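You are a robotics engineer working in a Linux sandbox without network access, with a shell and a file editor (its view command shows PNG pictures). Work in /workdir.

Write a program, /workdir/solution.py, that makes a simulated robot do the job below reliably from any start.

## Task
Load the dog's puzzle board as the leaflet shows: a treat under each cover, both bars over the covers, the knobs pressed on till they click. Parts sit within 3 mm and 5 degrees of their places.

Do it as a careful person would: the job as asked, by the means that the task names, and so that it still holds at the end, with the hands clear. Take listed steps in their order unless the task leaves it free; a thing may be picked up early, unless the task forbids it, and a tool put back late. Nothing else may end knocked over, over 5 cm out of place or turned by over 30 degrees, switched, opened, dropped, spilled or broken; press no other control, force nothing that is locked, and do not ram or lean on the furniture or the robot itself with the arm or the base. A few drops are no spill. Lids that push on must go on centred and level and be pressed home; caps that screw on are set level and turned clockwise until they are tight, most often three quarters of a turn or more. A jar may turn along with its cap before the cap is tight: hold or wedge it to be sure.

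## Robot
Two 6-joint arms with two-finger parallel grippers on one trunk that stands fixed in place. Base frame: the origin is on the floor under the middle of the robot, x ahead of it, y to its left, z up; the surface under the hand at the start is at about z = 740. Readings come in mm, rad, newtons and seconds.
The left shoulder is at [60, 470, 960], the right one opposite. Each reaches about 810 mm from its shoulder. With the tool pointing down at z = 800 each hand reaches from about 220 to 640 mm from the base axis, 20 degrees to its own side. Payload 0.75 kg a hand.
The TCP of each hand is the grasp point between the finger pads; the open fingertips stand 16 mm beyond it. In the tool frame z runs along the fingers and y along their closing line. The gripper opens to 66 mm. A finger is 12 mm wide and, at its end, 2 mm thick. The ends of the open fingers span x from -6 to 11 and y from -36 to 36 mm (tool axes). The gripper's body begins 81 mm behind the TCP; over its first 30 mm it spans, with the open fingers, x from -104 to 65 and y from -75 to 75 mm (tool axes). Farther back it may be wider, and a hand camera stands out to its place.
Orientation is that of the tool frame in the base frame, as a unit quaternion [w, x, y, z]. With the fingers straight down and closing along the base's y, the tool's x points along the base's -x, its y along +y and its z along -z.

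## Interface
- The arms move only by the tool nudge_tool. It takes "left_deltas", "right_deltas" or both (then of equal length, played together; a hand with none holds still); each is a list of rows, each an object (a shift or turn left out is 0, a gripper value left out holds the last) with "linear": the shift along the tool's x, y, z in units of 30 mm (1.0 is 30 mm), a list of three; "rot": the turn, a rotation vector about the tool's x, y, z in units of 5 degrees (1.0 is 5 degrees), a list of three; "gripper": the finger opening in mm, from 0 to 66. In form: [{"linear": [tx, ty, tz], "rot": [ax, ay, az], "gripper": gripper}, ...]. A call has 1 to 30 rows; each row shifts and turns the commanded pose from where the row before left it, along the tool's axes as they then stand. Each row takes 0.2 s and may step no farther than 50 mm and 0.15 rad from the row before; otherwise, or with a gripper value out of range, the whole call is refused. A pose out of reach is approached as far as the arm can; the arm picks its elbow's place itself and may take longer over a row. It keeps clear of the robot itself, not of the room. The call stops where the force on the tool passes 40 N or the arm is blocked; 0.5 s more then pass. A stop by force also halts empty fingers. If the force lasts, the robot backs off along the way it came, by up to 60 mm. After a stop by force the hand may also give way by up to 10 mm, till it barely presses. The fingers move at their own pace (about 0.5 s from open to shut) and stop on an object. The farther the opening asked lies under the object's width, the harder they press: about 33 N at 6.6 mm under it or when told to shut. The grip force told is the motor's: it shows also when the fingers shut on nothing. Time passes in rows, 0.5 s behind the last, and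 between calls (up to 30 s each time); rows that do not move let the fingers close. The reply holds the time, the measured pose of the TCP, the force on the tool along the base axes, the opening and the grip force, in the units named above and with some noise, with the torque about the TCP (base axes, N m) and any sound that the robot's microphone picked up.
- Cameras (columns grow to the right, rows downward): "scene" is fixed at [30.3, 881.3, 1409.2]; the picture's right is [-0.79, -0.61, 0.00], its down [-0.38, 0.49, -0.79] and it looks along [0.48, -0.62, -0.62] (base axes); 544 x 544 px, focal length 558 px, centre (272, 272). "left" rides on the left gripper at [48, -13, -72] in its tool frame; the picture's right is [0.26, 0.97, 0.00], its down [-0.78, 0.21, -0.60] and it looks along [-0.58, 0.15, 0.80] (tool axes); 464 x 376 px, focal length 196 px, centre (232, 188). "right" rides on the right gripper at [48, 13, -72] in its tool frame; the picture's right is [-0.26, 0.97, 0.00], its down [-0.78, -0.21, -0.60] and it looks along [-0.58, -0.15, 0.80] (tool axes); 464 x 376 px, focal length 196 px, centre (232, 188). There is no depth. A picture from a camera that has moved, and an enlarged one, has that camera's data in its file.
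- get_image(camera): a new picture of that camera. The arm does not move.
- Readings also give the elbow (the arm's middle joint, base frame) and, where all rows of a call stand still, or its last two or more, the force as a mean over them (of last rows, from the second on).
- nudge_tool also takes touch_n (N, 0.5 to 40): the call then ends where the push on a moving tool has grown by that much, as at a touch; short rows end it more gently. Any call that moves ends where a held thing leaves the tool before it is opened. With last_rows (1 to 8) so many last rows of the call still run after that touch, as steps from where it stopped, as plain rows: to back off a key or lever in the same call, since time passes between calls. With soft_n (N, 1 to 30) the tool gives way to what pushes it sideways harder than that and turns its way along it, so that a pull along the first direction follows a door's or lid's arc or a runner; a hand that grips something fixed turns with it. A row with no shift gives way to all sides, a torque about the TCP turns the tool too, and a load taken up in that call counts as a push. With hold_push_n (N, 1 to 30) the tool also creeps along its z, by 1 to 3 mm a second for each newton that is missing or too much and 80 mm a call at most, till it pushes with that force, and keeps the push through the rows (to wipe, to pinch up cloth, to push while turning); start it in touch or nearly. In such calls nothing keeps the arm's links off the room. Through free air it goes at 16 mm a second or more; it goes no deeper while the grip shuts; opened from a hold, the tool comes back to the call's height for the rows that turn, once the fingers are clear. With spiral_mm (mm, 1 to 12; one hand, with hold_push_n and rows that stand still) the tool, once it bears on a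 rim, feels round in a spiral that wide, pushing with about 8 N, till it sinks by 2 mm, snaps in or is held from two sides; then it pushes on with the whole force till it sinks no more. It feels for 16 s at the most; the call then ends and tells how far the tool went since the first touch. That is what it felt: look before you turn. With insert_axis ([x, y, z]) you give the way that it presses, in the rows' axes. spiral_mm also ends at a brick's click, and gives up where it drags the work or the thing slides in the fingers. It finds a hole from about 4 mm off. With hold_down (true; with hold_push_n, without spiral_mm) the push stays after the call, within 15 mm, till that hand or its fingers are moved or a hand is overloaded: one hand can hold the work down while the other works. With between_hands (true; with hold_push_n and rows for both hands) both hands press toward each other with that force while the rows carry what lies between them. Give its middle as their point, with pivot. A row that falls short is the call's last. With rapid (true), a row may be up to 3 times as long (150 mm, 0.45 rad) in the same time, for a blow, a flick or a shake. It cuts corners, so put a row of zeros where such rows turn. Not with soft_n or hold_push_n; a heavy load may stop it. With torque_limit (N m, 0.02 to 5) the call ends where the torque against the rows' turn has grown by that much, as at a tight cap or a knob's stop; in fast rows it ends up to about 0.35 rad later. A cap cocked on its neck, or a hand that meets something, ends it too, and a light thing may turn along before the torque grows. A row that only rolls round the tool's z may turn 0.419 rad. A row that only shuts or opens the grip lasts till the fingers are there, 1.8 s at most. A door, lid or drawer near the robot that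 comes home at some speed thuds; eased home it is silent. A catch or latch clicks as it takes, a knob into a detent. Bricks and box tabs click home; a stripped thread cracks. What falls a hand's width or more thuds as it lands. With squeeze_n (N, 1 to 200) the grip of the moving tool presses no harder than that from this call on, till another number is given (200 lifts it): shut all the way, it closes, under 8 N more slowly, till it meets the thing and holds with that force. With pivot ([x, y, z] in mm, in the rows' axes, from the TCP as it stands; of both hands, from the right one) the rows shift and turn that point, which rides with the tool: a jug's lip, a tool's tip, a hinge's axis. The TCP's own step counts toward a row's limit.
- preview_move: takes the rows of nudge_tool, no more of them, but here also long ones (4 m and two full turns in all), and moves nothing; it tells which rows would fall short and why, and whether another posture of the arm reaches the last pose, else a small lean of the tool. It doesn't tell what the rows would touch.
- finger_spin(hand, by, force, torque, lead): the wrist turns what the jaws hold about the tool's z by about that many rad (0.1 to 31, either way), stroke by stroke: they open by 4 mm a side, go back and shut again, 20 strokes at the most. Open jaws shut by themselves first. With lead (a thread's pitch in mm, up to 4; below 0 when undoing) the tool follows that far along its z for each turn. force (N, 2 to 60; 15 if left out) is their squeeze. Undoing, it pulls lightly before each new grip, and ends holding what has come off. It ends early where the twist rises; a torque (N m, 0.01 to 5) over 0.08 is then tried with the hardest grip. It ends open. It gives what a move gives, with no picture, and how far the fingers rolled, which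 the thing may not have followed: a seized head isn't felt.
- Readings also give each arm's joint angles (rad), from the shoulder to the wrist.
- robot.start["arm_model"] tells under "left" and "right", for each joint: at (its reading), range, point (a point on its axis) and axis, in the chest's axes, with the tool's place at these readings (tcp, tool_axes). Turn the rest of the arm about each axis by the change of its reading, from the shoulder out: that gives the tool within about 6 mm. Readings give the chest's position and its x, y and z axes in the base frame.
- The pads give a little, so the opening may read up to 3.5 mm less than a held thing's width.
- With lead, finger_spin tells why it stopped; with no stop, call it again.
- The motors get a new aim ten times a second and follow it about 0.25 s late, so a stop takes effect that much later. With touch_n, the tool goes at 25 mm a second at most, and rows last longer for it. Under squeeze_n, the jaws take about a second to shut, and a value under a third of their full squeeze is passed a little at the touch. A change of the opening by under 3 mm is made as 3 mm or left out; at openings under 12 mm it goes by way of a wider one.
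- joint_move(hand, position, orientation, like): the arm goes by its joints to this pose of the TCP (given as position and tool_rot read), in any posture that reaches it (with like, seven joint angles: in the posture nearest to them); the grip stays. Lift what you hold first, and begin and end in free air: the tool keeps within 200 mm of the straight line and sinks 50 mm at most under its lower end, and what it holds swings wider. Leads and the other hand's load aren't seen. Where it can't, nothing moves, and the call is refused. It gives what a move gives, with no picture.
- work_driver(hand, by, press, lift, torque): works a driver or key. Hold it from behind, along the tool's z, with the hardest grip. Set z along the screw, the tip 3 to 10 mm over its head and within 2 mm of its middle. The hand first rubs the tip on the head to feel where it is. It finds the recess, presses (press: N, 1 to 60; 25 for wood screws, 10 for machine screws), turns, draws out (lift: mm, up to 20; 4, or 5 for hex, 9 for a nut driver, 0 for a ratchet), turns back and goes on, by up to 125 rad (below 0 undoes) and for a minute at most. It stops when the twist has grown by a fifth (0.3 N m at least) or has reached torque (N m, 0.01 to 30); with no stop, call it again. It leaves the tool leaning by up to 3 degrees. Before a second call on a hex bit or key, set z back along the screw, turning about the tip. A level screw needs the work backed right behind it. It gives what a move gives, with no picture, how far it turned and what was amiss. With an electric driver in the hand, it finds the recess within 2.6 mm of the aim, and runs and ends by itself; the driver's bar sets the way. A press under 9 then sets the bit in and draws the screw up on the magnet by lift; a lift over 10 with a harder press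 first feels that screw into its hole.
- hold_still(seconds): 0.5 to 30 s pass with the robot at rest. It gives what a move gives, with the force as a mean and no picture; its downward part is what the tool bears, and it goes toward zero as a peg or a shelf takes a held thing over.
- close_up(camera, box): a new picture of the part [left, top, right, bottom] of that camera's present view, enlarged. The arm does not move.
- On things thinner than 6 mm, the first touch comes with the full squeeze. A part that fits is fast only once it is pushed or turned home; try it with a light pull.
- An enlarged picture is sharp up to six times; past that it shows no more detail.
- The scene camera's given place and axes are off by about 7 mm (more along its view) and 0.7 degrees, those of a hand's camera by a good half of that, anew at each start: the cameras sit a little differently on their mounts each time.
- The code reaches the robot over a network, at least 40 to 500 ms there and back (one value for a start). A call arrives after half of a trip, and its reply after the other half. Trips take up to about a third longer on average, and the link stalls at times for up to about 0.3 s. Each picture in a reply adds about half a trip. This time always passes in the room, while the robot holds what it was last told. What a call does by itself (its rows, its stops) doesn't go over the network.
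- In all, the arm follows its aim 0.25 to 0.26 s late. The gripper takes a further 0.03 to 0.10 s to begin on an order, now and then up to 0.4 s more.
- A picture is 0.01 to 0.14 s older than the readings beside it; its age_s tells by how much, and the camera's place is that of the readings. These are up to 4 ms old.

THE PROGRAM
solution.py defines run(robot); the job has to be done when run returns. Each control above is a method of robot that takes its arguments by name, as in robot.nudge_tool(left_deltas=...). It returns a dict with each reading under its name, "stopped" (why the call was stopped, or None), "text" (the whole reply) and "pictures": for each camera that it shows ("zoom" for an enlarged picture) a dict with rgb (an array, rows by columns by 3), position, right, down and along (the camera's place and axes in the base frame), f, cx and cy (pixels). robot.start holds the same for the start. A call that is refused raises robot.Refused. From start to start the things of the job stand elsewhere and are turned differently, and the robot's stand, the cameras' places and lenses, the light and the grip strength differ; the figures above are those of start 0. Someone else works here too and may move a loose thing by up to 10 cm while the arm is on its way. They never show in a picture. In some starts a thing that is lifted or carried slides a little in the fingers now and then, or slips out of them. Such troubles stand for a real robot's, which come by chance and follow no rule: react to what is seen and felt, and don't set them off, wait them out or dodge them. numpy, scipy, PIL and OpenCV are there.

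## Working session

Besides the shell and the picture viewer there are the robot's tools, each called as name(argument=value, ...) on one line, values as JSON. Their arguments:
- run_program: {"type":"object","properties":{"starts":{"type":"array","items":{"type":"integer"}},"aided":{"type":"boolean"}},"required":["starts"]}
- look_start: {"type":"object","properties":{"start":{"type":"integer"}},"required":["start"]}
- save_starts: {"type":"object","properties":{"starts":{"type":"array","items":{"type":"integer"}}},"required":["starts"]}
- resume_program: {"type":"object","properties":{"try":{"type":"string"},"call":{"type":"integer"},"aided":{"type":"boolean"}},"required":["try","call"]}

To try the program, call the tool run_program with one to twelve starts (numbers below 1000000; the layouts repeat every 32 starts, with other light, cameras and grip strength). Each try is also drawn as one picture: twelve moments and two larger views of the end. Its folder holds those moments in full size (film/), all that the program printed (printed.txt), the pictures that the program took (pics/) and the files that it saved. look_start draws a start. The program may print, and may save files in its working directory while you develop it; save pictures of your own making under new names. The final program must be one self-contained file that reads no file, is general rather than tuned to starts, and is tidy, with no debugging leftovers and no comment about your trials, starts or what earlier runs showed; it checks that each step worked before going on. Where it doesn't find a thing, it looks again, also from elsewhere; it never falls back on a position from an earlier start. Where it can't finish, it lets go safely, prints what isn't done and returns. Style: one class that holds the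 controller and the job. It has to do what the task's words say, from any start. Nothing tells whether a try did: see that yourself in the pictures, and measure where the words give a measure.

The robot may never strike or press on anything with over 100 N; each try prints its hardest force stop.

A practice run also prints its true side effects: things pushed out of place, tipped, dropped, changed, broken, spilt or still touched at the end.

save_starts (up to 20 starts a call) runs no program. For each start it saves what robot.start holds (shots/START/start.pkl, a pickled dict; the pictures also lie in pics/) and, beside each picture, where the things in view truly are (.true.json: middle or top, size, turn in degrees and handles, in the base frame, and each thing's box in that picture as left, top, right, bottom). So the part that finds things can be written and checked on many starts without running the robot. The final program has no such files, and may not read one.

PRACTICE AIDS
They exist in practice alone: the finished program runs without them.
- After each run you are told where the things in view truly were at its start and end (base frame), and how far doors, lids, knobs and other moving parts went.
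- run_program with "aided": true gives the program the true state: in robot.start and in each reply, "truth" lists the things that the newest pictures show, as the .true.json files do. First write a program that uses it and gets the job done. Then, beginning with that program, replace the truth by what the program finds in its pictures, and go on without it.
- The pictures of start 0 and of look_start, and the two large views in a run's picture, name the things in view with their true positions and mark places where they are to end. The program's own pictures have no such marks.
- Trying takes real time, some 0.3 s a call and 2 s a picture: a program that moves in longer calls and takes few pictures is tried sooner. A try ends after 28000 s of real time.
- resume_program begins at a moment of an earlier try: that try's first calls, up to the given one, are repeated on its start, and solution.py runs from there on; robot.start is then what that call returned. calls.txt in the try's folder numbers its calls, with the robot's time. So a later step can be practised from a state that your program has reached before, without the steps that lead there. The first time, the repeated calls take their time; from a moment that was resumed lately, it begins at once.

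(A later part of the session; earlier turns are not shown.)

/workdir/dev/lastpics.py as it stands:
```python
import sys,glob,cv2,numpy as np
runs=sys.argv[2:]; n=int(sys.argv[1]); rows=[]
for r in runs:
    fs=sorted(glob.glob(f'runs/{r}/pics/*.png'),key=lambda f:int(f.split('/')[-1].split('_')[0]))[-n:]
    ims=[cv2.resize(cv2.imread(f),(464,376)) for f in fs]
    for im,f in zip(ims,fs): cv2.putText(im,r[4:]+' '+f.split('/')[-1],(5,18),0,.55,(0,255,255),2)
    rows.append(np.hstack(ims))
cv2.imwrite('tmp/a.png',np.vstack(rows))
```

run_program(starts=[131,102,103,104,105])

```text
start 131: the program ran to its end; ended at 1374 s after 764 calls; force stops 0; side effects: none; picture: runs/049_start131/film.png
truly, at the start (base frame, mm): puzzle board middle [540.0, 58.0, 775.0], turned -90.0 degrees; dog treat middle [483.0, -292.0, 752.0], turned -96.0 degrees; dog treat middle [472.0, -339.0, 752.0], turned -115.0 degrees; dog treat middle [529.0, -303.0, 752.0], turned -99.0 degrees; dog treat middle [519.0, -350.0, 752.0], turned -88.0 degrees; dog treat middle [576.0, -313.0, 752.0], turned -108.0 degrees; dog treat middle [566.0, -360.0, 752.0], turned -93.0 degrees; round cover middle [593.0, 300.0, 759.0], turned -101.0 degrees; square cover middle [447.0, 362.0, 759.0], turned -115.0 degrees; triangle cover middle [542.0, 429.0, 759.0], turned 20.0 degrees; hexagon cover middle [652.0, 452.0, 759.0], turned -150.0 degrees; oval cover middle [489.0, 562.0, 759.0], turned 169.0 degrees; pentagon cover middle [340.0, 467.0, 759.0], turned 153.0 degrees; lock bar middle [503.0, -139.0, 747.0], turned 175.0 degrees; lock bar middle [555.0, -200.0, 747.0], turned -180.0 degrees; lock knob middle [752.0, 378.0, 753.0], turned 79.0 degrees
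truly, at the end (base frame, mm): puzzle board middle [306.0, 65.0, 775.0], turned -87.0 degrees; round cover middle [256.0, 169.0, 789.0], turned -162.0 degrees; square cover middle [259.0, 93.0, 789.0], turned -177.0 degrees; triangle cover middle [268.0, 17.0, 789.0], turned -87.0 degrees; hexagon cover middle [357.0, -38.0, 789.0], turned 153.0 degrees; oval cover middle [354.0, 37.0, 789.0], turned 93.0 degrees; pentagon cover middle [348.0, 111.0, 789.0], turned 128.0 degrees; lock bar middle [262.0, 58.0, 790.0], turned -88.0 degrees; lock bar middle [353.0, 73.0, 790.0], turned 93.0 degrees; lock knob middle [346.0, 183.0, 811.0], turned 100.0 degrees; lock knob middle [265.0, -53.0, 811.0], turned -130.0 degrees; treat tray middle [524.0, -326.0, 746.0], turned -103.0 degrees
The puzzle board is loaded.

start 102: the program ran to its end; ended at 1557 s after 777 calls; force stops 0; side effects: none; picture: runs/049_start102/film.png
truly, at the start (base frame, mm): puzzle board middle [554.0, 65.0, 775.0], turned -99.0 degrees; dog treat middle [583.0, -284.0, 752.0], turned -100.0 degrees; dog treat middle [569.0, -329.0, 752.0], turned -119.0 degrees; dog treat middle [629.0, -298.0, 752.0], turned -103.0 degrees; dog treat middle [615.0, -343.0, 752.0], turned -92.0 degrees; dog treat middle [675.0, -312.0, 752.0], turned -112.0 degrees; dog treat middle [661.0, -357.0, 752.0], turned -97.0 degrees; round cover middle [518.0, 440.0, 759.0], turned -62.0 degrees; square cover middle [531.0, 282.0, 759.0], turned -138.0 degrees; triangle cover middle [628.0, 393.0, 759.0], turned 61.0 degrees; hexagon cover middle [445.0, 555.0, 759.0], turned -124.0 degrees; oval cover middle [723.0, 452.0, 759.0], turned -25.0 degrees; pentagon cover middle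 [342.0, 364.0, 759.0], turned 13.0 degrees; lock bar middle [560.0, -179.0, 747.0], turned -5.0 degrees; lock bar middle [341.0, -265.0, 747.0], turned 87.0 degrees; lock knob middle [395.0, 217.0, 753.0], turned -40.0 degrees
truly, at the end (base frame, mm): puzzle board middle [351.0, 15.0, 775.0], turned -178.0 degrees; round cover middle [456.0, 64.0, 789.0], turned -104.0 degrees; square cover middle [381.0, 61.0, 789.0], turned -178.0 degrees; triangle cover middle [299.0, 63.0, 789.0], turned 62.0 degrees; hexagon cover middle [247.0, -35.0, 789.0], turned -178.0 degrees; oval cover middle [322.0, -33.0, 789.0], turned 1.0 degrees; pentagon cover middle [402.0, -31.0, 789.0], turned -106.0 degrees; lock bar middle [344.0, 60.0, 790.0], turned -178.0 degrees; lock bar middle [358.0, -32.0, 790.0], turned 2.0 degrees; lock knob middle [234.0, 57.0, 811.0], turned -53.0 degrees; lock knob middle [469.0, -28.0, 811.0], turned 145.0 degrees
The puzzle board is loaded.

start 103: the program ran to its end; ended at 1238 s after 641 calls; force stops 0; side effects: none; picture: runs/049_start103/film.png
truly, at the start (base frame, mm): puzzle board middle [465.0, -26.0, 775.0], turned 0.0 degrees; dog treat middle [607.0, -398.0, 752.0], turned -109.0 degrees; dog treat middle [586.0, -441.0, 752.0], turned -128.0 degrees; dog treat middle [650.0, -419.0, 752.0], turned -112.0 degrees; dog treat middle [629.0, -463.0, 752.0], turned -101.0 degrees; dog treat middle [693.0, -441.0, 752.0], turned -121.0 degrees; dog treat middle [672.0, -484.0, 752.0], turned -106.0 degrees; round cover middle [454.0, 150.0, 759.0], turned -130.0 degrees; square cover middle [553.0, 445.0, 759.0], turned 101.0 degrees; triangle cover middle [690.0, 241.0, 759.0], turned 176.0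 degrees; hexagon cover middle [318.0, 206.0, 759.0], turned -17.0 degrees; oval cover middle [604.0, 191.0, 759.0], turned -98.0 degrees; pentagon cover middle [420.0, 416.0, 759.0], turned 161.0 degrees; lock bar middle [494.0, -192.0, 747.0], turned -178.0 degrees; lock bar middle [427.0, -309.0, 747.0], turned -176.0 degrees; lock knob middle [509.0, 304.0, 753.0], turned -66.0 degrees
truly, at the end (base frame, mm): puzzle board middle [375.0, -8.0, 775.0], turned -2.0 degrees; round cover middle [268.0, -51.0, 789.0], turned -166.0 degrees; square cover middle [344.0, -53.0, 789.0], turned -1.0 degrees; triangle cover middle [416.0, -58.0, 789.0], turned 118.0 degrees; hexagon cover middle [483.0, 35.0, 789.0], turned 59.0 degrees; oval cover middle [407.0, 37.0, 789.0], turned 178.0 degrees; pentagon cover middle [330.0, 36.0, 789.0], turned 142.0 degrees; lock bar middle [373.0, 39.0, 790.0], turned 179.0 degrees; lock bar middle [379.0, -54.0, 790.0], turned -1.0 degrees; lock knob middle [261.0, 41.0, 811.0], turned -126.0 degrees; lock knob middle [490.0, -57.0, 811.0], turned 143.0 degrees; treat tray middle [639.0, -441.0, 746.0], turned -116.0 degrees
Setback: the board is not where it was.
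The puzzle board is loaded.

start 104: the program ran to its end; ended at 1336 s after 728 calls; force stops 0; side effects: none; picture: runs/049_start104/film.png
truly, at the start (base frame, mm): puzzle board middle [373.0, 99.0, 775.0], turned 90.0 degrees; dog treat middle [496.0, -217.0, 752.0], turned -82.0 degrees; dog treat middle [496.0, -265.0, 752.0], turned -101.0 degrees; dog treat middle [544.0, -217.0, 752.0], turned -85.0 degrees; dog treat middle [544.0, -265.0, 752.0], turned -74.0 degrees; dog treat middle [592.0, -216.0, 752.0], turned -94.0 degrees; dog treat middle [592.0, -264.0, 752.0], turned -79.0 degrees; round cover middle [371.0, 333.0, 759.0], turned 67.0 degrees; square cover middle [527.0, 560.0, 759.0], turned -78.0 degrees; triangle cover middle [565.0, 34.0, 759.0], turned 99.0 degrees; hexagon cover middle [495.0, 354.0, 759.0], turned -82.0 degrees; oval cover middle [641.0, 112.0, 759.0], turned -86.0 degrees; pentagon cover middle [622.0, 461.0, 759.0], turned -156.0 degrees; lock bar middle [536.0, -93.0, 747.0], turned 2.0 degrees; lock bar middle [555.0, -150.0, 747.0], turned 180.0 degrees; lock knob middle [726.0, 416.0, 753.0], turned -56.0 degrees
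truly, at the end (base frame, mm): puzzle board middle [282.0, -5.0, 775.0], turned 89.0 degrees; round cover middle [325.0, -112.0, 789.0], turned 101.0 degrees; square cover middle [326.0, -37.0, 789.0], turned 178.0 degrees; triangle cover middle [332.0, 44.0, 789.0], turned -30.0 degrees; hexagon cover middle [239.0, 102.0, 789.0], turned -153.0 degrees; oval cover middle [236.0, 26.0, 789.0], turned 88.0 degrees; pentagon cover middle [234.0, -52.0, 789.0], turned 160.0 degrees; lock bar middle [327.0, -2.0, 790.0], turned 88.0 degrees; lock bar middle [235.0, -9.0, 790.0], turned -92.0 degrees; lock knob middle [233.0, -120.0, 811.0], turned -137.0 degrees; lock knob middle [331.0, 109.0, 811.0], turned 175.0 degrees
Setback: the views of the board do not agree.
The puzzle board is loaded.

start 105: the program ran to its end; ended at 1291 s after 679 calls; force stops 0; side effects: none; picture: runs/049_start105/film.png
truly, at the start (base frame, mm): puzzle board middle [514.0, -34.0, 775.0], turned 10.0 degrees; dog treat middle [503.0, -424.0, 752.0], turned -78.0 degrees; dog treat middle [508.0, -472.0, 752.0], turned -97.0 degrees; dog treat middle [551.0, -420.0, 752.0], turned -81.0 degrees; dog treat middle [555.0, -468.0, 752.0], turned -70.0 degrees; dog treat middle [599.0, -415.0, 752.0], turned -90.0 degrees; dog treat middle [603.0, -463.0, 752.0], turned -75.0 degrees; round cover middle [365.0, 327.0, 759.0], turned -171.0 degrees; square cover middle [747.0, 385.0, 759.0], turned 137.0 degrees; triangle cover middle [502.0, 445.0, 759.0], turned -102.0 degrees; hexagon cover middle [644.0, 247.0, 759.0], turned 105.0 degrees; oval cover middle [587.0, 450.0, 759.0], turned 71.0 degrees; pentagon cover middle [409.0, 445.0, 759.0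], turned -177.0 degrees; lock bar middle [486.0, -211.0, 747.0], turned 4.0 degrees; lock bar middle [546.0, -310.0, 747.0], turned 167.0 degrees; lock knob middle [672.0, 166.0, 753.0], turned 171.0 degrees
truly, at the end (base frame, mm): puzzle board middle [423.0, 20.0, 775.0], turned 9.0 degrees; round cover middle [326.0, -42.0, 789.0], turned 99.0 degrees; square cover middle [401.0, -30.0, 789.0], turned 99.0 degrees; triangle cover middle [471.0, -22.0, 789.0], turned 129.0 degrees; hexagon cover middle [520.0, 82.0, 789.0], turned 70.0 degrees; oval cover middle [445.0, 70.0, 789.0], turned 9.0 degrees; pentagon cover middle [369.0, 55.0, 789.0], turned 153.0 degrees; lock bar middle [436.0, -23.0, 790.0], turned 9.0 degrees; lock bar middle [411.0, 66.0, 790.0], turned -170.0 degrees; lock knob middle [545.0, -6.0, 811.0], turned 138.0 degrees; lock knob middle [301.0, 46.0, 811.0], turned 83.0 degrees; treat tray middle [553.0, -444.0, 746.0], turned -85.0 degrees
Setback: the round cover is not where it was.
The puzzle board is loaded.
```

run_program(starts=[106,112,113,114,115,124])

```text
start 106: the program ran to its end; ended at 1398 s after 667 calls; force stops 0; side effects: none; picture: runs/050_start106/film.png
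truly, at the start (base frame, mm): puzzle board middle [464.0, 16.0, 775.0], turned -161.0 degrees; dog treat middle [503.0, -365.0, 752.0], turned -101.0 degrees; dog treat middle [488.0, -411.0, 752.0], turned -120.0 degrees; dog treat middle [548.0, -380.0, 752.0], turned -104.0 degrees; dog treat middle [534.0, -425.0, 752.0], turned -93.0 degrees; dog treat middle [594.0, -394.0, 752.0], turned -113.0 degrees; dog treat middle [579.0, -440.0, 752.0], turned -98.0 degrees; round cover middle [561.0, 410.0, 759.0], turned -150.0 degrees; square cover middle [601.0, 538.0, 759.0], turned 162.0 degrees; triangle cover middle [598.0, 276.0, 759.0], turned 145.0 degrees; hexagon cover middle [474.0, 219.0, 759.0], turned 18.0 degrees; oval cover middle [703.0, 499.0, 759.0], turned -25.0 degrees; pentagon cover middle [360.0, 374.0, 759.0], turned -127.0 degrees; lock bar middle [562.0, -183.0, 747.0], turned 6.0 degrees; lock bar middle [322.0, -319.0, 747.0], turned -86.0 degrees; lock knob middle [654.0, 409.0, 753.0], turned 19.0 degrees
truly, at the end (base frame, mm): puzzle board middle [366.0, 10.0, 775.0], turned -174.0 degrees; round cover middle [467.0, 67.0, 789.0], turned 167.0 degrees; square cover middle [392.0, 59.0, 789.0], turned 96.0 degrees; triangle cover middle [311.0, 54.0, 789.0], turned 66.0 degrees; hexagon cover middle [266.0, -47.0, 789.0], turned -54.0 degrees; oval cover middle [341.0, -39.0, 789.0], turned -176.0 degrees; pentagon cover middle [414.0, -34.0, 789.0], turned 114.0 degrees; lock bar middle [376.0, -36.0, 790.0], turned 5.0 degrees; lock bar middle [357.0, 56.0, 790.0], turned -174.0 degrees; lock knob middle [486.0, -25.0, 811.0], turned -59.0 degrees; lock knob middle [246.0, 44.0, 811.0], turned 36.0 degrees; treat tray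 middle [541.0, -403.0, 746.0], turned -108.0 degrees
Setback: the hexagon cover is not where it was.
The puzzle board is loaded.

start 112: the program ran to its end; ended at 1264 s after 713 calls; force stops 0; side effects: none; picture: runs/050_start112/film.png
truly, at the start (base frame, mm): puzzle board middle [496.0, -42.0, 775.0], turned 180.0 degrees; dog treat middle [424.0, -272.0, 752.0], turned -91.0 degrees; dog treat middle [417.0, -320.0, 752.0], turned -110.0 degrees; dog treat middle [471.0, -279.0, 752.0], turned -94.0 degrees; dog treat middle [464.0, -327.0, 752.0], turned -83.0 degrees; dog treat middle [519.0, -286.0, 752.0], turned -103.0 degrees; round cover middle [775.0, 353.0, 759.0], turned -172.0 degrees; square cover middle [463.0, 129.0, 759.0], turned -40.0 degrees; triangle cover middle [637.0, 438.0, 759.0], turned -112.0 degrees; hexagon cover middle [609.0, 312.0, 759.0], turned 63.0 degrees; oval cover middle [537.0, 232.0, 759.0], turned 10.0 degrees; pentagon cover middle [313.0, 309.0, 759.0], turned 20.0 degrees; lock bar middle [556.0, -189.0, 747.0], turned -3.0 degrees; lock bar middle [738.0, -272.0, 747.0], turned 170.0 degrees; lock knob middle [664.0, 129.0, 753.0], turned 168.0 degrees; lock knob middle [395.0, 393.0, 753.0], turned -125.0 degrees
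truly, at the end (base frame, mm): puzzle board middle [357.0, -14.0, 775.0], turned 173.0 degrees; round cover middle [467.0, 20.0, 789.0], turned -140.0 degrees; square cover middle [392.0, 28.0, 789.0], turned -97.0 degrees; triangle cover middle [315.0, 32.0, 789.0], turned 173.0 degrees; hexagon cover middle [245.0, -47.0, 789.0], turned -7.0 degrees; oval cover middle [322.0, -55.0, 789.0], turned -6.0 degrees; pentagon cover middle [399.0, -66.0, 789.0], turned -115.0 degrees; lock bar middle [355.0, -61.0, 790.0], turned -7.0 degrees; lock bar middle [358.0, 34.0, 790.0], turned 173.0 degrees; lock knob middle [466.0, -74.0, 811.0], turned 133.0 degrees; lock knob middle [247.0, 46.0, 811.0], turned -169.0 degrees; treat tray middle [413.0, -280.0, 746.0], turned -110.0 degrees
The puzzle board is loaded.

start 113: the program ran to its end; ended at 1138 s after 647 calls; force stops 0; side effects: none; picture: runs/050_start113/film.png
truly, at the start (base frame, mm): puzzle board middle [487.0, -44.0, 775.0], turned -179.0 degrees; dog treat middle [460.0, -435.0, 752.0], turned -86.0 degrees; dog treat middle [458.0, -483.0, 752.0], turned -105.0 degrees; dog treat middle [508.0, -437.0, 752.0], turned -89.0 degrees; dog treat middle [505.0, -485.0, 752.0], turned -78.0 degrees; dog treat middle [556.0, -439.0, 752.0], turned -98.0 degrees; dog treat middle [553.0, -487.0, 752.0], turned -83.0 degrees; round cover middle [659.0, 255.0, 759.0], turned -65.0 degrees; square cover middle [570.0, 461.0, 759.0], turned -84.0 degrees; triangle cover middle [668.0, 398.0, 759.0], turned 18.0 degrees; hexagon cover middle [639.0, 108.0, 759.0], turned 108.0 degrees; oval cover middle [567.0, 290.0, 759.0], turned 153.0 degrees; pentagon cover middle [310.0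, 222.0, 759.0], turned 165.0 degrees; lock bar middle [481.0, -273.0, 747.0], turned 7.0 degrees; lock bar middle [486.0, -341.0, 747.0], turned -179.0 degrees; lock knob middle [438.0, 158.0, 753.0], turned 175.0 degrees
truly, at the end (base frame, mm): puzzle board middle [363.0, 0.0, 775.0], turned 177.0 degrees; round cover middle [471.0, 40.0, 789.0], turned -91.0 degrees; square cover middle [395.0, 44.0, 789.0], turned -94.0 degrees; hexagon cover middle [255.0, -40.0, 789.0], turned -3.0 degrees; oval cover middle [331.0, -44.0, 789.0], turned 178.0 degrees; pentagon cover middle [409.0, -49.0, 789.0], turned -111.0 degrees; lock bar middle [366.0, -46.0, 790.0], turned -3.0 degrees; lock bar middle [360.0, 47.0, 790.0], turned 177.0 degrees; lock knob middle [249.0, 52.0, 811.0], turned 142.0 degrees; lock knob middle [476.0, -52.0, 811.0], turned 143.0 degrees; treat tray middle [507.0, -461.0, 746.0], turned -93.0 degrees
The puzzle board is loaded.

start 114: the program ran to its end; ended at 1298 s after 739 calls; force stops 0; side effects: none; picture: runs/050_start114/film.png
truly, at the start (base frame, mm): puzzle board middle [476.0, 106.0, 775.0], turned -88.0 degrees; dog treat middle [579.0, -258.0, 752.0], turned -115.0 degrees; dog treat middle [554.0, -299.0, 752.0], turned -134.0 degrees; dog treat middle [620.0, -283.0, 752.0], turned -118.0 degrees; dog treat middle [594.0, -324.0, 752.0], turned -107.0 degrees; dog treat middle [660.0, -308.0, 752.0], turned -127.0 degrees; dog treat middle [635.0, -349.0, 752.0], turned -112.0 degrees; round cover middle [692.0, 531.0, 759.0], turned 137.0 degrees; square cover middle [337.0, 562.0, 759.0], turned -162.0 degrees; triangle cover middle [629.0, 443.0, 759.0], turned -100.0 degrees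; hexagon cover middle [498.0, 367.0, 759.0], turned 100.0 degrees; oval cover middle [535.0, 565.0, 759.0], turned -49.0 degrees; pentagon cover middle [346.0, 373.0, 759.0], turned -106.0 degrees; lock bar middle [553.0, -84.0, 747.0], turned 1.0 degrees; lock bar middle [622.0, -146.0, 747.0], turned -177.0 degrees; lock knob middle [665.0, 126.0, 753.0], turned -180.0 degrees
truly, at the end (base frame, mm): puzzle board middle [301.0, 5.0, 775.0], turned -90.0 degrees; round cover middle [255.0, 110.0, 789.0], turned 1.0 degrees; square cover middle [255.0, 35.0, 789.0], turned 90.0 degrees; triangle cover middle [253.0, -47.0, 789.0], turned 150.0 degrees; hexagon cover middle [348.0, -101.0, 789.0], turned 90.0 degrees; oval cover middle [347.0, -25.0, 789.0], turned -90.0 degrees; pentagon cover middle [347.0, 48.0, 789.0], turned -162.0 degrees; lock bar middle [347.0, 11.0, 790.0], turned 91.0 degrees; lock bar middle [255.0, 0.0, 790.0], turned -89.0 degrees; lock knob middle [255.0, -111.0, 811.0], turned 116.0 degrees; lock knob middle [346.0, 121.0, 811.0], turned -84.0 degrees
Setback: a part has slipped out of the right hand.
Setback: the round cover is not where it was.
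The puzzle board is loaded.

start 115: the program ran to its end; ended at 1235 s after 694 calls; force stops 0; side effects: none; picture: runs/050_start115/film.png
truly, at the start (base frame, mm): puzzle board middle [477.0, 117.0, 775.0], turned -169.0 degrees; dog treat middle [510.0, -356.0, 752.0], turned -46.0 degrees; dog treat middle [539.0, -395.0, 752.0], turned -65.0 degrees; dog treat middle [549.0, -328.0, 752.0], turned -49.0 degrees; dog treat middle [578.0, -366.0, 752.0], turned -38.0 degrees; dog treat middle [587.0, -299.0, 752.0], turned -58.0 degrees; dog treat middle [616.0, -338.0, 752.0], turned -43.0 degrees; round cover middle [411.0, 302.0, 759.0], turned -133.0 degrees; square cover middle [618.0, 618.0, 759.0], turned -66.0 degrees; triangle cover middle [625.0, 293.0, 759.0], turned 83.0 degrees; hexagon cover middle [245.0, 239.0, 759.0], turned -178.0 degrees; oval cover middle [782.0, 388.0, 759.0], turned 42.0 degrees; pentagon cover middle [508.0, 344.0, 759.0], turned -128.0 degrees; lock bar middle [435.0, -136.0, 747.0], turned -178.0 degrees; lock bar middle [549.0, -207.0, 747.0], turned -178.0 degrees; lock knob middle [701.0, 371.0, 753.0], turned -174.0 degrees
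truly, at the end (base frame, mm): puzzle board middle [347.0, 5.0, 775.0], turned -179.0 degrees; round cover middle [451.0, 52.0, 789.0], turned 151.0 degrees; square cover middle [377.0, 51.0, 789.0], turned -90.0 degrees; triangle cover middle [296.0, 53.0, 789.0], turned 61.0 degrees; hexagon cover middle [242.0, -42.0, 789.0], turned -180.0 degrees; oval cover middle [318.0, -42.0, 789.0], turned 0.0 degrees; pentagon cover middle [397.0, -42.0, 789.0], turned -107.0 degrees; lock bar middle [353.0, -40.0, 790.0], turned 0.0 degrees; lock bar middle [340.0, 51.0, 790.0], turned -179.0 degrees; lock knob middle [463.0, -40.0, 811.0], turned 149.0 degrees; lock knob middle [230.0, 50.0, 811.0], turned 106.0 degrees; treat tray middle [563.0, -347.0, 746.0], turned -53.0 degrees
Setback: the board is not where it was.
The puzzle board is loaded.

start 124: the program ran to its end; ended at 1358 s after 671 calls; force stops 0; side effects: none; picture: runs/050_start124/film.png
truly, at the start (base frame, mm): puzzle board middle [484.0, -83.0, 775.0], turned 174.0 degrees; dog treat middle [491.0, -395.0, 752.0], turned -98.0 degrees; dog treat middle [479.0, -441.0, 752.0], turned -117.0 degrees; dog treat middle [538.0, -408.0, 752.0], turned -101.0 degrees; dog treat middle [525.0, -454.0, 752.0], turned -90.0 degrees; dog treat middle [584.0, -420.0, 752.0], turned -110.0 degrees; dog treat middle [571.0, -466.0, 752.0], turned -95.0 degrees; round cover middle [659.0, 338.0, 759.0], turned 72.0 degrees; square cover middle [283.0, 185.0, 759.0], turned 151.0 degrees; triangle cover middle [454.0, 219.0, 759.0], turned 27.0 degrees; hexagon cover middle [501.0, 382.0, 759.0], turned 159.0 degrees; oval cover middle [494.0, 95.0, 759.0], turned 49.0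 degrees; pentagon cover middle [629.0, 109.0, 759.0], turned -88.0 degrees; lock bar middle [546.0, -234.0, 747.0], turned 1.0 degrees; lock bar middle [526.0, -298.0, 747.0], turned 180.0 degrees; lock knob middle [619.0, 234.0, 753.0], turned 94.0 degrees
truly, at the end (base frame, mm): puzzle board middle [352.0, -15.0, 775.0], turned 165.0 degrees; round cover middle [467.0, 2.0, 789.0], turned 45.0 degrees; square cover middle [393.0, 22.0, 789.0], turned 165.0 degrees; triangle cover middle [316.0, 45.0, 789.0], turned 45.0 degrees; hexagon cover middle [239.0, -31.0, 789.0], turned 105.0 degrees; oval cover middle [312.0, -52.0, 789.0], turned -14.0 degrees; pentagon cover middle [388.0, -73.0, 789.0], turned -123.0 degrees; lock bar middle [345.0, -61.0, 790.0], turned -15.0 degrees; lock bar middle [360.0, 32.0, 790.0], turned 165.0 degrees; lock knob middle [252.0, 59.0, 811.0], turned 44.0 degrees; lock knob middle [452.0, -90.0, 811.0], turned -114.0 degrees; treat tray middle [531.0, -431.0, 746.0], turned -105.0 degrees
Setback: the triangle cover is not where it was.
The puzzle board is loaded.
```

```bash
cd /workdir && cmp solution.py old/final_049.py && cat > tmp/meas.py <<'EOF'
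import numpy as np
# board; round, square, triangle, hexagon, oval, pentagon; bars; knobs  (x, y, turn); all z were 789 / 790 / 811
E={131:[(306,65,-87),(256,169,-162),(259,93,-177),(268,17,-87),(357,-38,153),(354,37,93),(348,111,128),(262,58,-88),(353,73,93),(346,183,0),(265,-53,0)],
102:[(351,15,-178),(456,64,-104),(381,61,-178),(299,63,62),(247,-35,-178),(322,-33,1),(402,-31,-106),(344,60,-178),(358,-32,2),(234,57,0),(469,-28,0)],
103:[(375,-8,-2),(268,-51,-166),(344,-53,-1),(416,-58,118),(483,35,59),(407,37,178),(330,36,142),(373,39,179),(379,-54,-1),(261,41,0),(490,-57,0)],
104:[(282,-5,89),(325,-112,101),(326,-37,178),(332,44,-30),(239,102,-153),(236,26,88),(234,-52,160),(327,-2,88),(235,-9,-92),(233,-120,0),(331,109,0)],
105:[(423,20,9),(326,-42,99),(401,-30,99),(471,-22,129),(520,82,70),(445,70,9),(369,55,153),(436,-23,9),(411,66,-170),(545,-6,0),(301,46,0)],
106:[(366,10,-174),(467,67,167),(392,59,96),(311,54,66),(266,-47,-54),(341,-39,-176),(414,-34,114),(376,-36,5),(357,56,-174),(486,-25,0),(246,44,0)],
112:[(357,-14,173),(467,20,-140),(392,28,-97),(315,32,173),(245,-47,-7),(322,-55,-6),(399,-66,-115),(355,-61,-7),(358,34,173),(466,-74,0),(247,46,0)],
113:[(363,0,177),(471,40,-91),(395,44,-94),None,(255,-40,-3),(331,-44,178),(409,-49,-111),(366,-46,-3),(360,47,177),(249,52,0),(476,-52,0)],
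114:[(301,5,-90),(255,110,1),(255,35,90),(253,-47,150),(348,-101,90),(347,-25,-90),(347,48,-162),(347,11,91),(255,0,-89),(255,-111,0),(346,121,0)],
115:[(347,5,-179),(451,52,151),(377,51,-90),(296,53,61),(242,-42,-180),(318,-42,0),(397,-42,-107),(353,-40,0),(340,51,-179),(463,-40,0),(230,50,0)],
124:[(352,-15,165),(467,2,45),(393,22,165),(316,45,45),(239,-31,105),(312,-52,-14),(388,-73,-123),(345,-61,-15),(360,32,165),(252,59,0),(452,-90,0)]}
e=lambda a:np.exp(1j*np.radians(a))
S=[([-106-46j],0,0),([-30-46j],90,0),([46-46j],120,5.9j),([106+46j],60,0),([30+46j],180,0),([-46+46j],72,2.8j)]+[([5-46j,-5+46j],180,0)]*2+[([116-46j,-116+46j],0,0)]*2
for s,R in E.items():
    b=R[0]; D=[];A=[]
    for r,(seats,sym,off) in zip(R[1:],S):
        if r is None: continue
        p=(complex(*r[:2])-off*e(r[2])-complex(*b[:2]))/e(b[2]); D.append(min(abs(p-q) for q in seats))
        if sym: A.append(abs((r[2]-b[2]+sym/2)%sym-sym/2))
    print(s,'worst mm',round(max(D),1),'worst deg',max(A),np.round(D,1))
EOF
python3 tmp/meas.py; python3 dev/lastpics.py 3 050_start113; cp tmp/a.png tmp/b.png
```

```text
131 worst mm 1.7 worst deg 1.0 [1.6 0.7 0.4 0.7 0.7 0.9 1.7 1.5 0.3 1.2]
102 worst mm 1.9 worst deg 1.0 [0.9 1.9 1.2 0.5 1.2 1.1 0.9 1.3 0.5 1.2]
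103 worst mm 1.9 worst deg 1.0 [0.9 0.6 1.9 0.9 0.4 1.8 1.6 0.6 1.1 1.2]
104 worst mm 1.9 worst deg 2.0 [1.2 1.9 1.3 1.2 0.6 0.9 1.6 0.9 1.  1.5]
105 worst mm 1.9 worst deg 1.0 [0.5 0.5 0.1 0.5 0.5 0.7 1.9 1.4 1.3 1.3]
106 worst mm 1.9 worst deg 2.0 [0.4 1.  1.2 0.6 0.1 1.9 0.8 1.1 1.4 0.4]
112 worst mm 1.8 worst deg 1.0 [1.5 0.4 1.4 1.2 1.1 0.7 1.5 1.8 0.6 0.5]
113 worst mm 0.9 worst deg 1.0 [0.5 0.5 0.5 0.5 0.4 0.5 0.9 0.6 0.4]
114 worst mm 1.3 worst deg 1.0 [1.  0.  1.3 1.  0.  0.9 1.  0.  0.  1. ]
115 worst mm 1.5 worst deg 1.0 [1.5 1.  1.  0.9 0.5 1.1 0.9 1.2 1.3 1.1]
124 worst mm 1.6 worst deg 1.0 [0.7 0.4 0.9 1.6 0.9 1.1 0.3 1.6 0.5 0.6]
```

View /workdir/tmp/b.png

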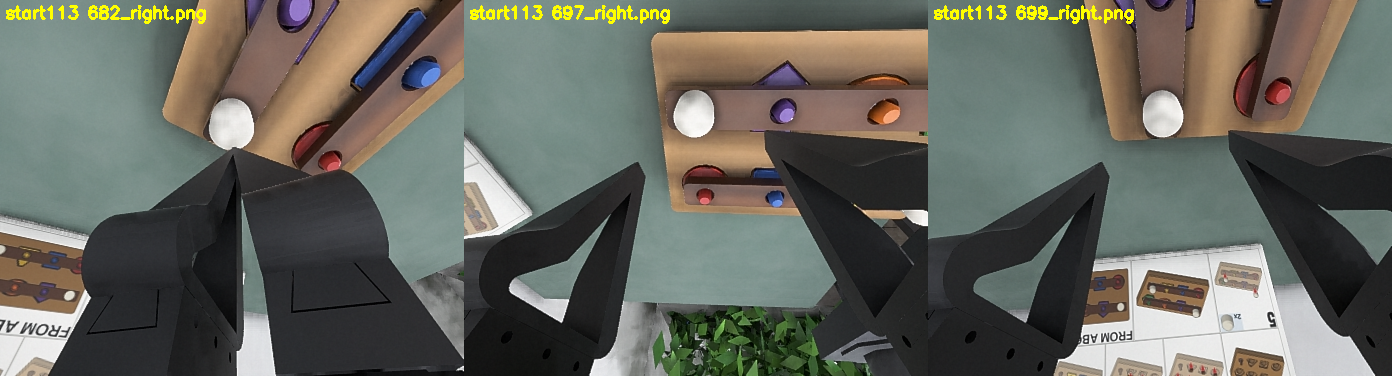

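View /workdir/runs/050_start112/film.png

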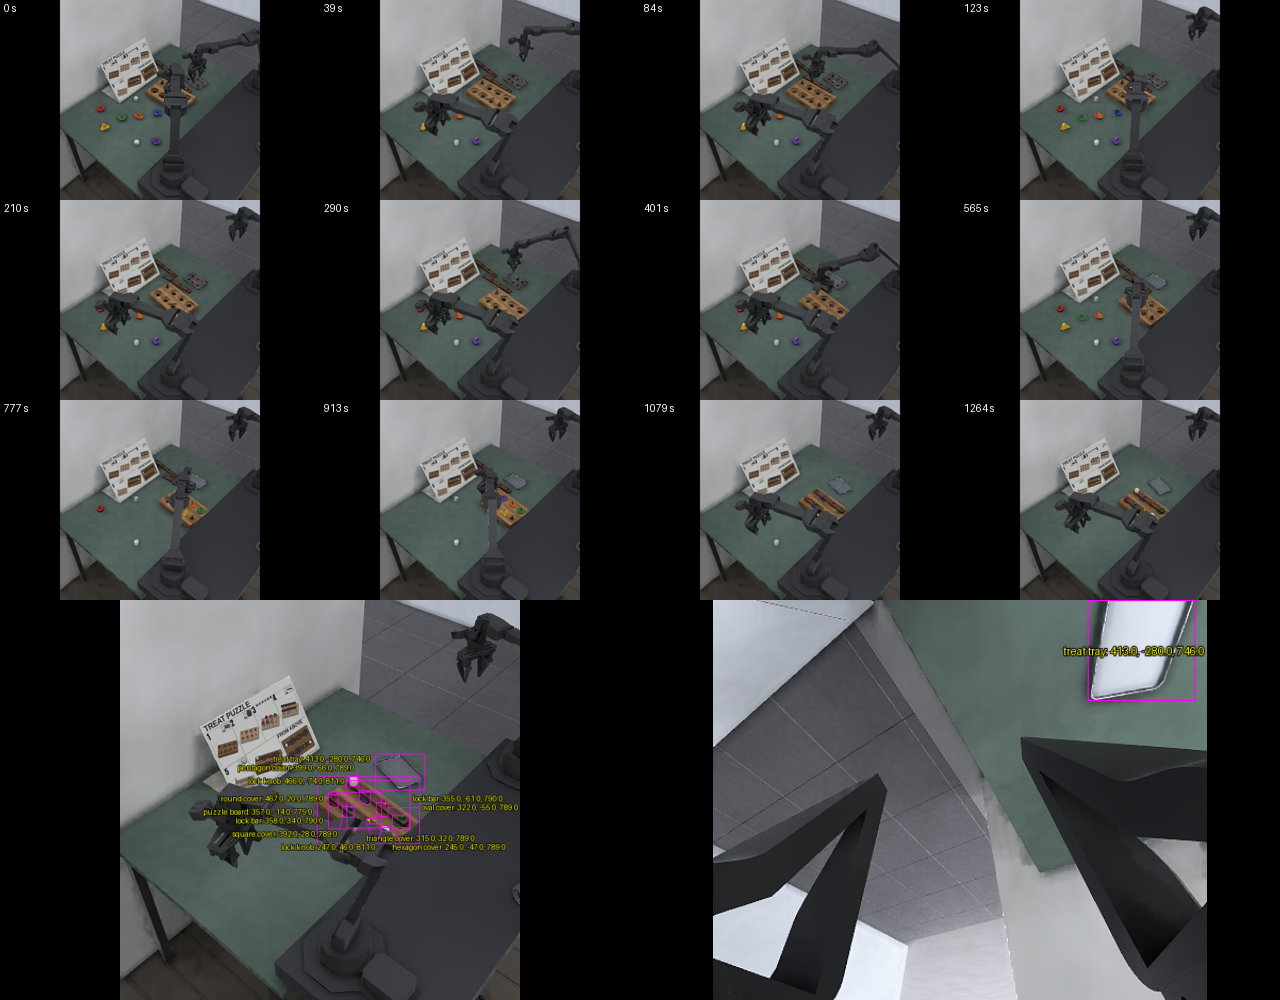

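```bash
cd /workdir && cmp solution.py old/final_049.py && echo same && ls runs/050_start112 runs/050_start113 && cat dev/sheet.py && cat runs/050_start112/printed.txt && echo ---- && cat runs/050_start113/printed.txt
```

```text
same
runs/050_start112:
calls.txt
film
film.png
pics
printed.txt
solution.py

runs/050_start113:
calls.txt
film
film.png
pics
printed.txt
solution.py
import sys,glob,cv2,numpy as np
# sheet.py cols width RUN:call,call,...  (calls that are get_image, or ranges a-b)
cols,w=int(sys.argv[1]),int(sys.argv[2]); ims=[]
for spec in sys.argv[3:]:
    r,calls=spec.split(':')
    G=[int(l.split()[0]) for l in open(f'runs/{r}/calls.txt') if 'get_image' in l]
    fs=sorted((f for f in glob.glob(f'runs/{r}/pics/*.png') if '/000_' not in f),key=lambda f:int(f.split('/')[-1].split('_')[0]))
    F=dict(zip(G[::-1],fs[::-1]))
    for c in calls.split(','):
        a,b=(c.split('-')*2)[:2]
        for n in G:
            if int(a)<=int(n)<=int(b):
                im=cv2.resize(cv2.imread(F[n]),(w,w*376//464),interpolation=cv2.INTER_AREA); cv2.putText(im,f'{r[9:]}:{n} {F[n].split("_")[-1][0]}',(4,16),0,.5,(0,255,255),2); ims.append(im)
ims+=[0*ims[0]]*(-len(ims)%cols)
cv2.imwrite('tmp/a.png',np.vstack([np.hstack(ims[k:k+cols]) for k in range(0,len(ims),cols)]))
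The puzzle board is loaded.
----
The puzzle board is loaded.
```

```bash
cd /workdir && ls runs/050_start113/pics | grep png | tail -60 && tail -30 runs/050_start113/calls.txt | cut -c1-200 && ls runs/050_start113/film
```

```text
428_left.png
431_left.png
433_left.png
441_left.png
444_left.png
446_left.png
456_left.png
458_left.png
461_left.png
463_left.png
469_left.png
472_left.png
474_left.png
483_left.png
485_left.png
489_left.png
491_left.png
498_left.png
501_left.png
503_left.png
513_left.png
515_left.png
518_left.png
520_left.png
528_left.png
530_left.png
533_left.png
543_left.png
545_left.png
550_right.png
552_right.png
557_right.png
559_right.png
562_right.png
581_right.png
583_right.png
586_right.png
588_right.png
594_right.png
597_right.png
599_right.png
613_right.png
615_right.png
619_left.png
621_left.png
628_left.png
630_left.png
633_left.png
647_left.png
649_left.png
652_left.png
654_left.png
660_left.png
662_left.png
664_left.png
676_left.png
678_left.png
682_right.png
697_right.png
699_right.png
618 1082.2 s joint_move
619 1083.0 s nudge_tool
620 1084.2 s nudge_tool
621 1086.4 s nudge_tool
622 1089.6 s nudge_tool
623 1090.6 s nudge_tool
624 1090.7 s get_image
625 1095.5 s nudge_tool
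626 1095.6 s get_image
627 1101.0 s nudge_tool
628 1107.0 s nudge_tool
629 1108.2 s nudge_tool
630 1108.3 s get_image
631 1109.7 s nudge_tool
632 1110.9 s nudge_tool
633 1112.1 s nudge_tool
634 1113.3 s nudge_tool
635 1114.3 s nudge_tool
636 1115.3 s nudge_tool
637 1116.3 s nudge_tool
638 1117.4 s nudge_tool
639 1120.4 s nudge_tool
640 1121.3 s joint_move
641 1123.3 s nudge_tool
642 1126.9 s nudge_tool
643 1128.1 s nudge_tool
644 1128.2 s get_image
645 1132.9 s nudge_tool
646 1133.0 s get_image
647 1137.8 s nudge_tool
00_0s.png
01_39s.png
02_70s.png
03_118s.png
04_206s.png
05_290s.png
06_362s.png
07_502s.png
08_697s.png
09_909s.png
10_1009s.png
11_1138s.png
```

View /workdir/runs/050_start113/film.png

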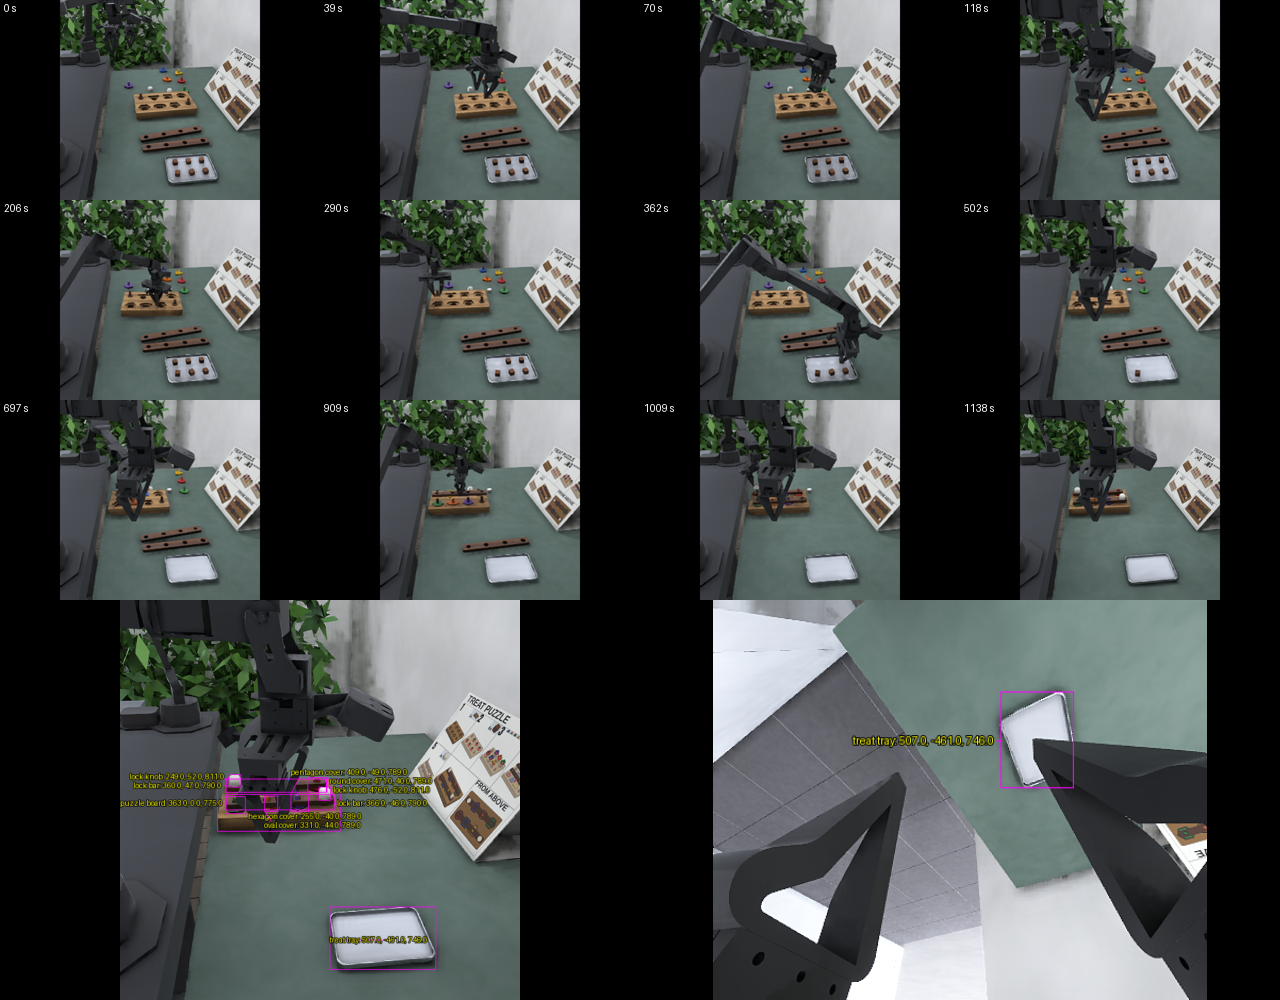

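```bash
cd /workdir && python3 dev/sheet.py 6 260 050_start113:440-647 && cp tmp/a.png tmp/c113.png && ls runs/050_start112/film && wc -l runs/050_start112/calls.txt
```

```text
00_0s.png
01_39s.png
02_84s.png
03_123s.png
04_210s.png
05_290s.png
06_401s.png
07_565s.png
08_777s.png
09_913s.png
10_1079s.png
11_1264s.png
713 runs/050_start112/calls.txt
```

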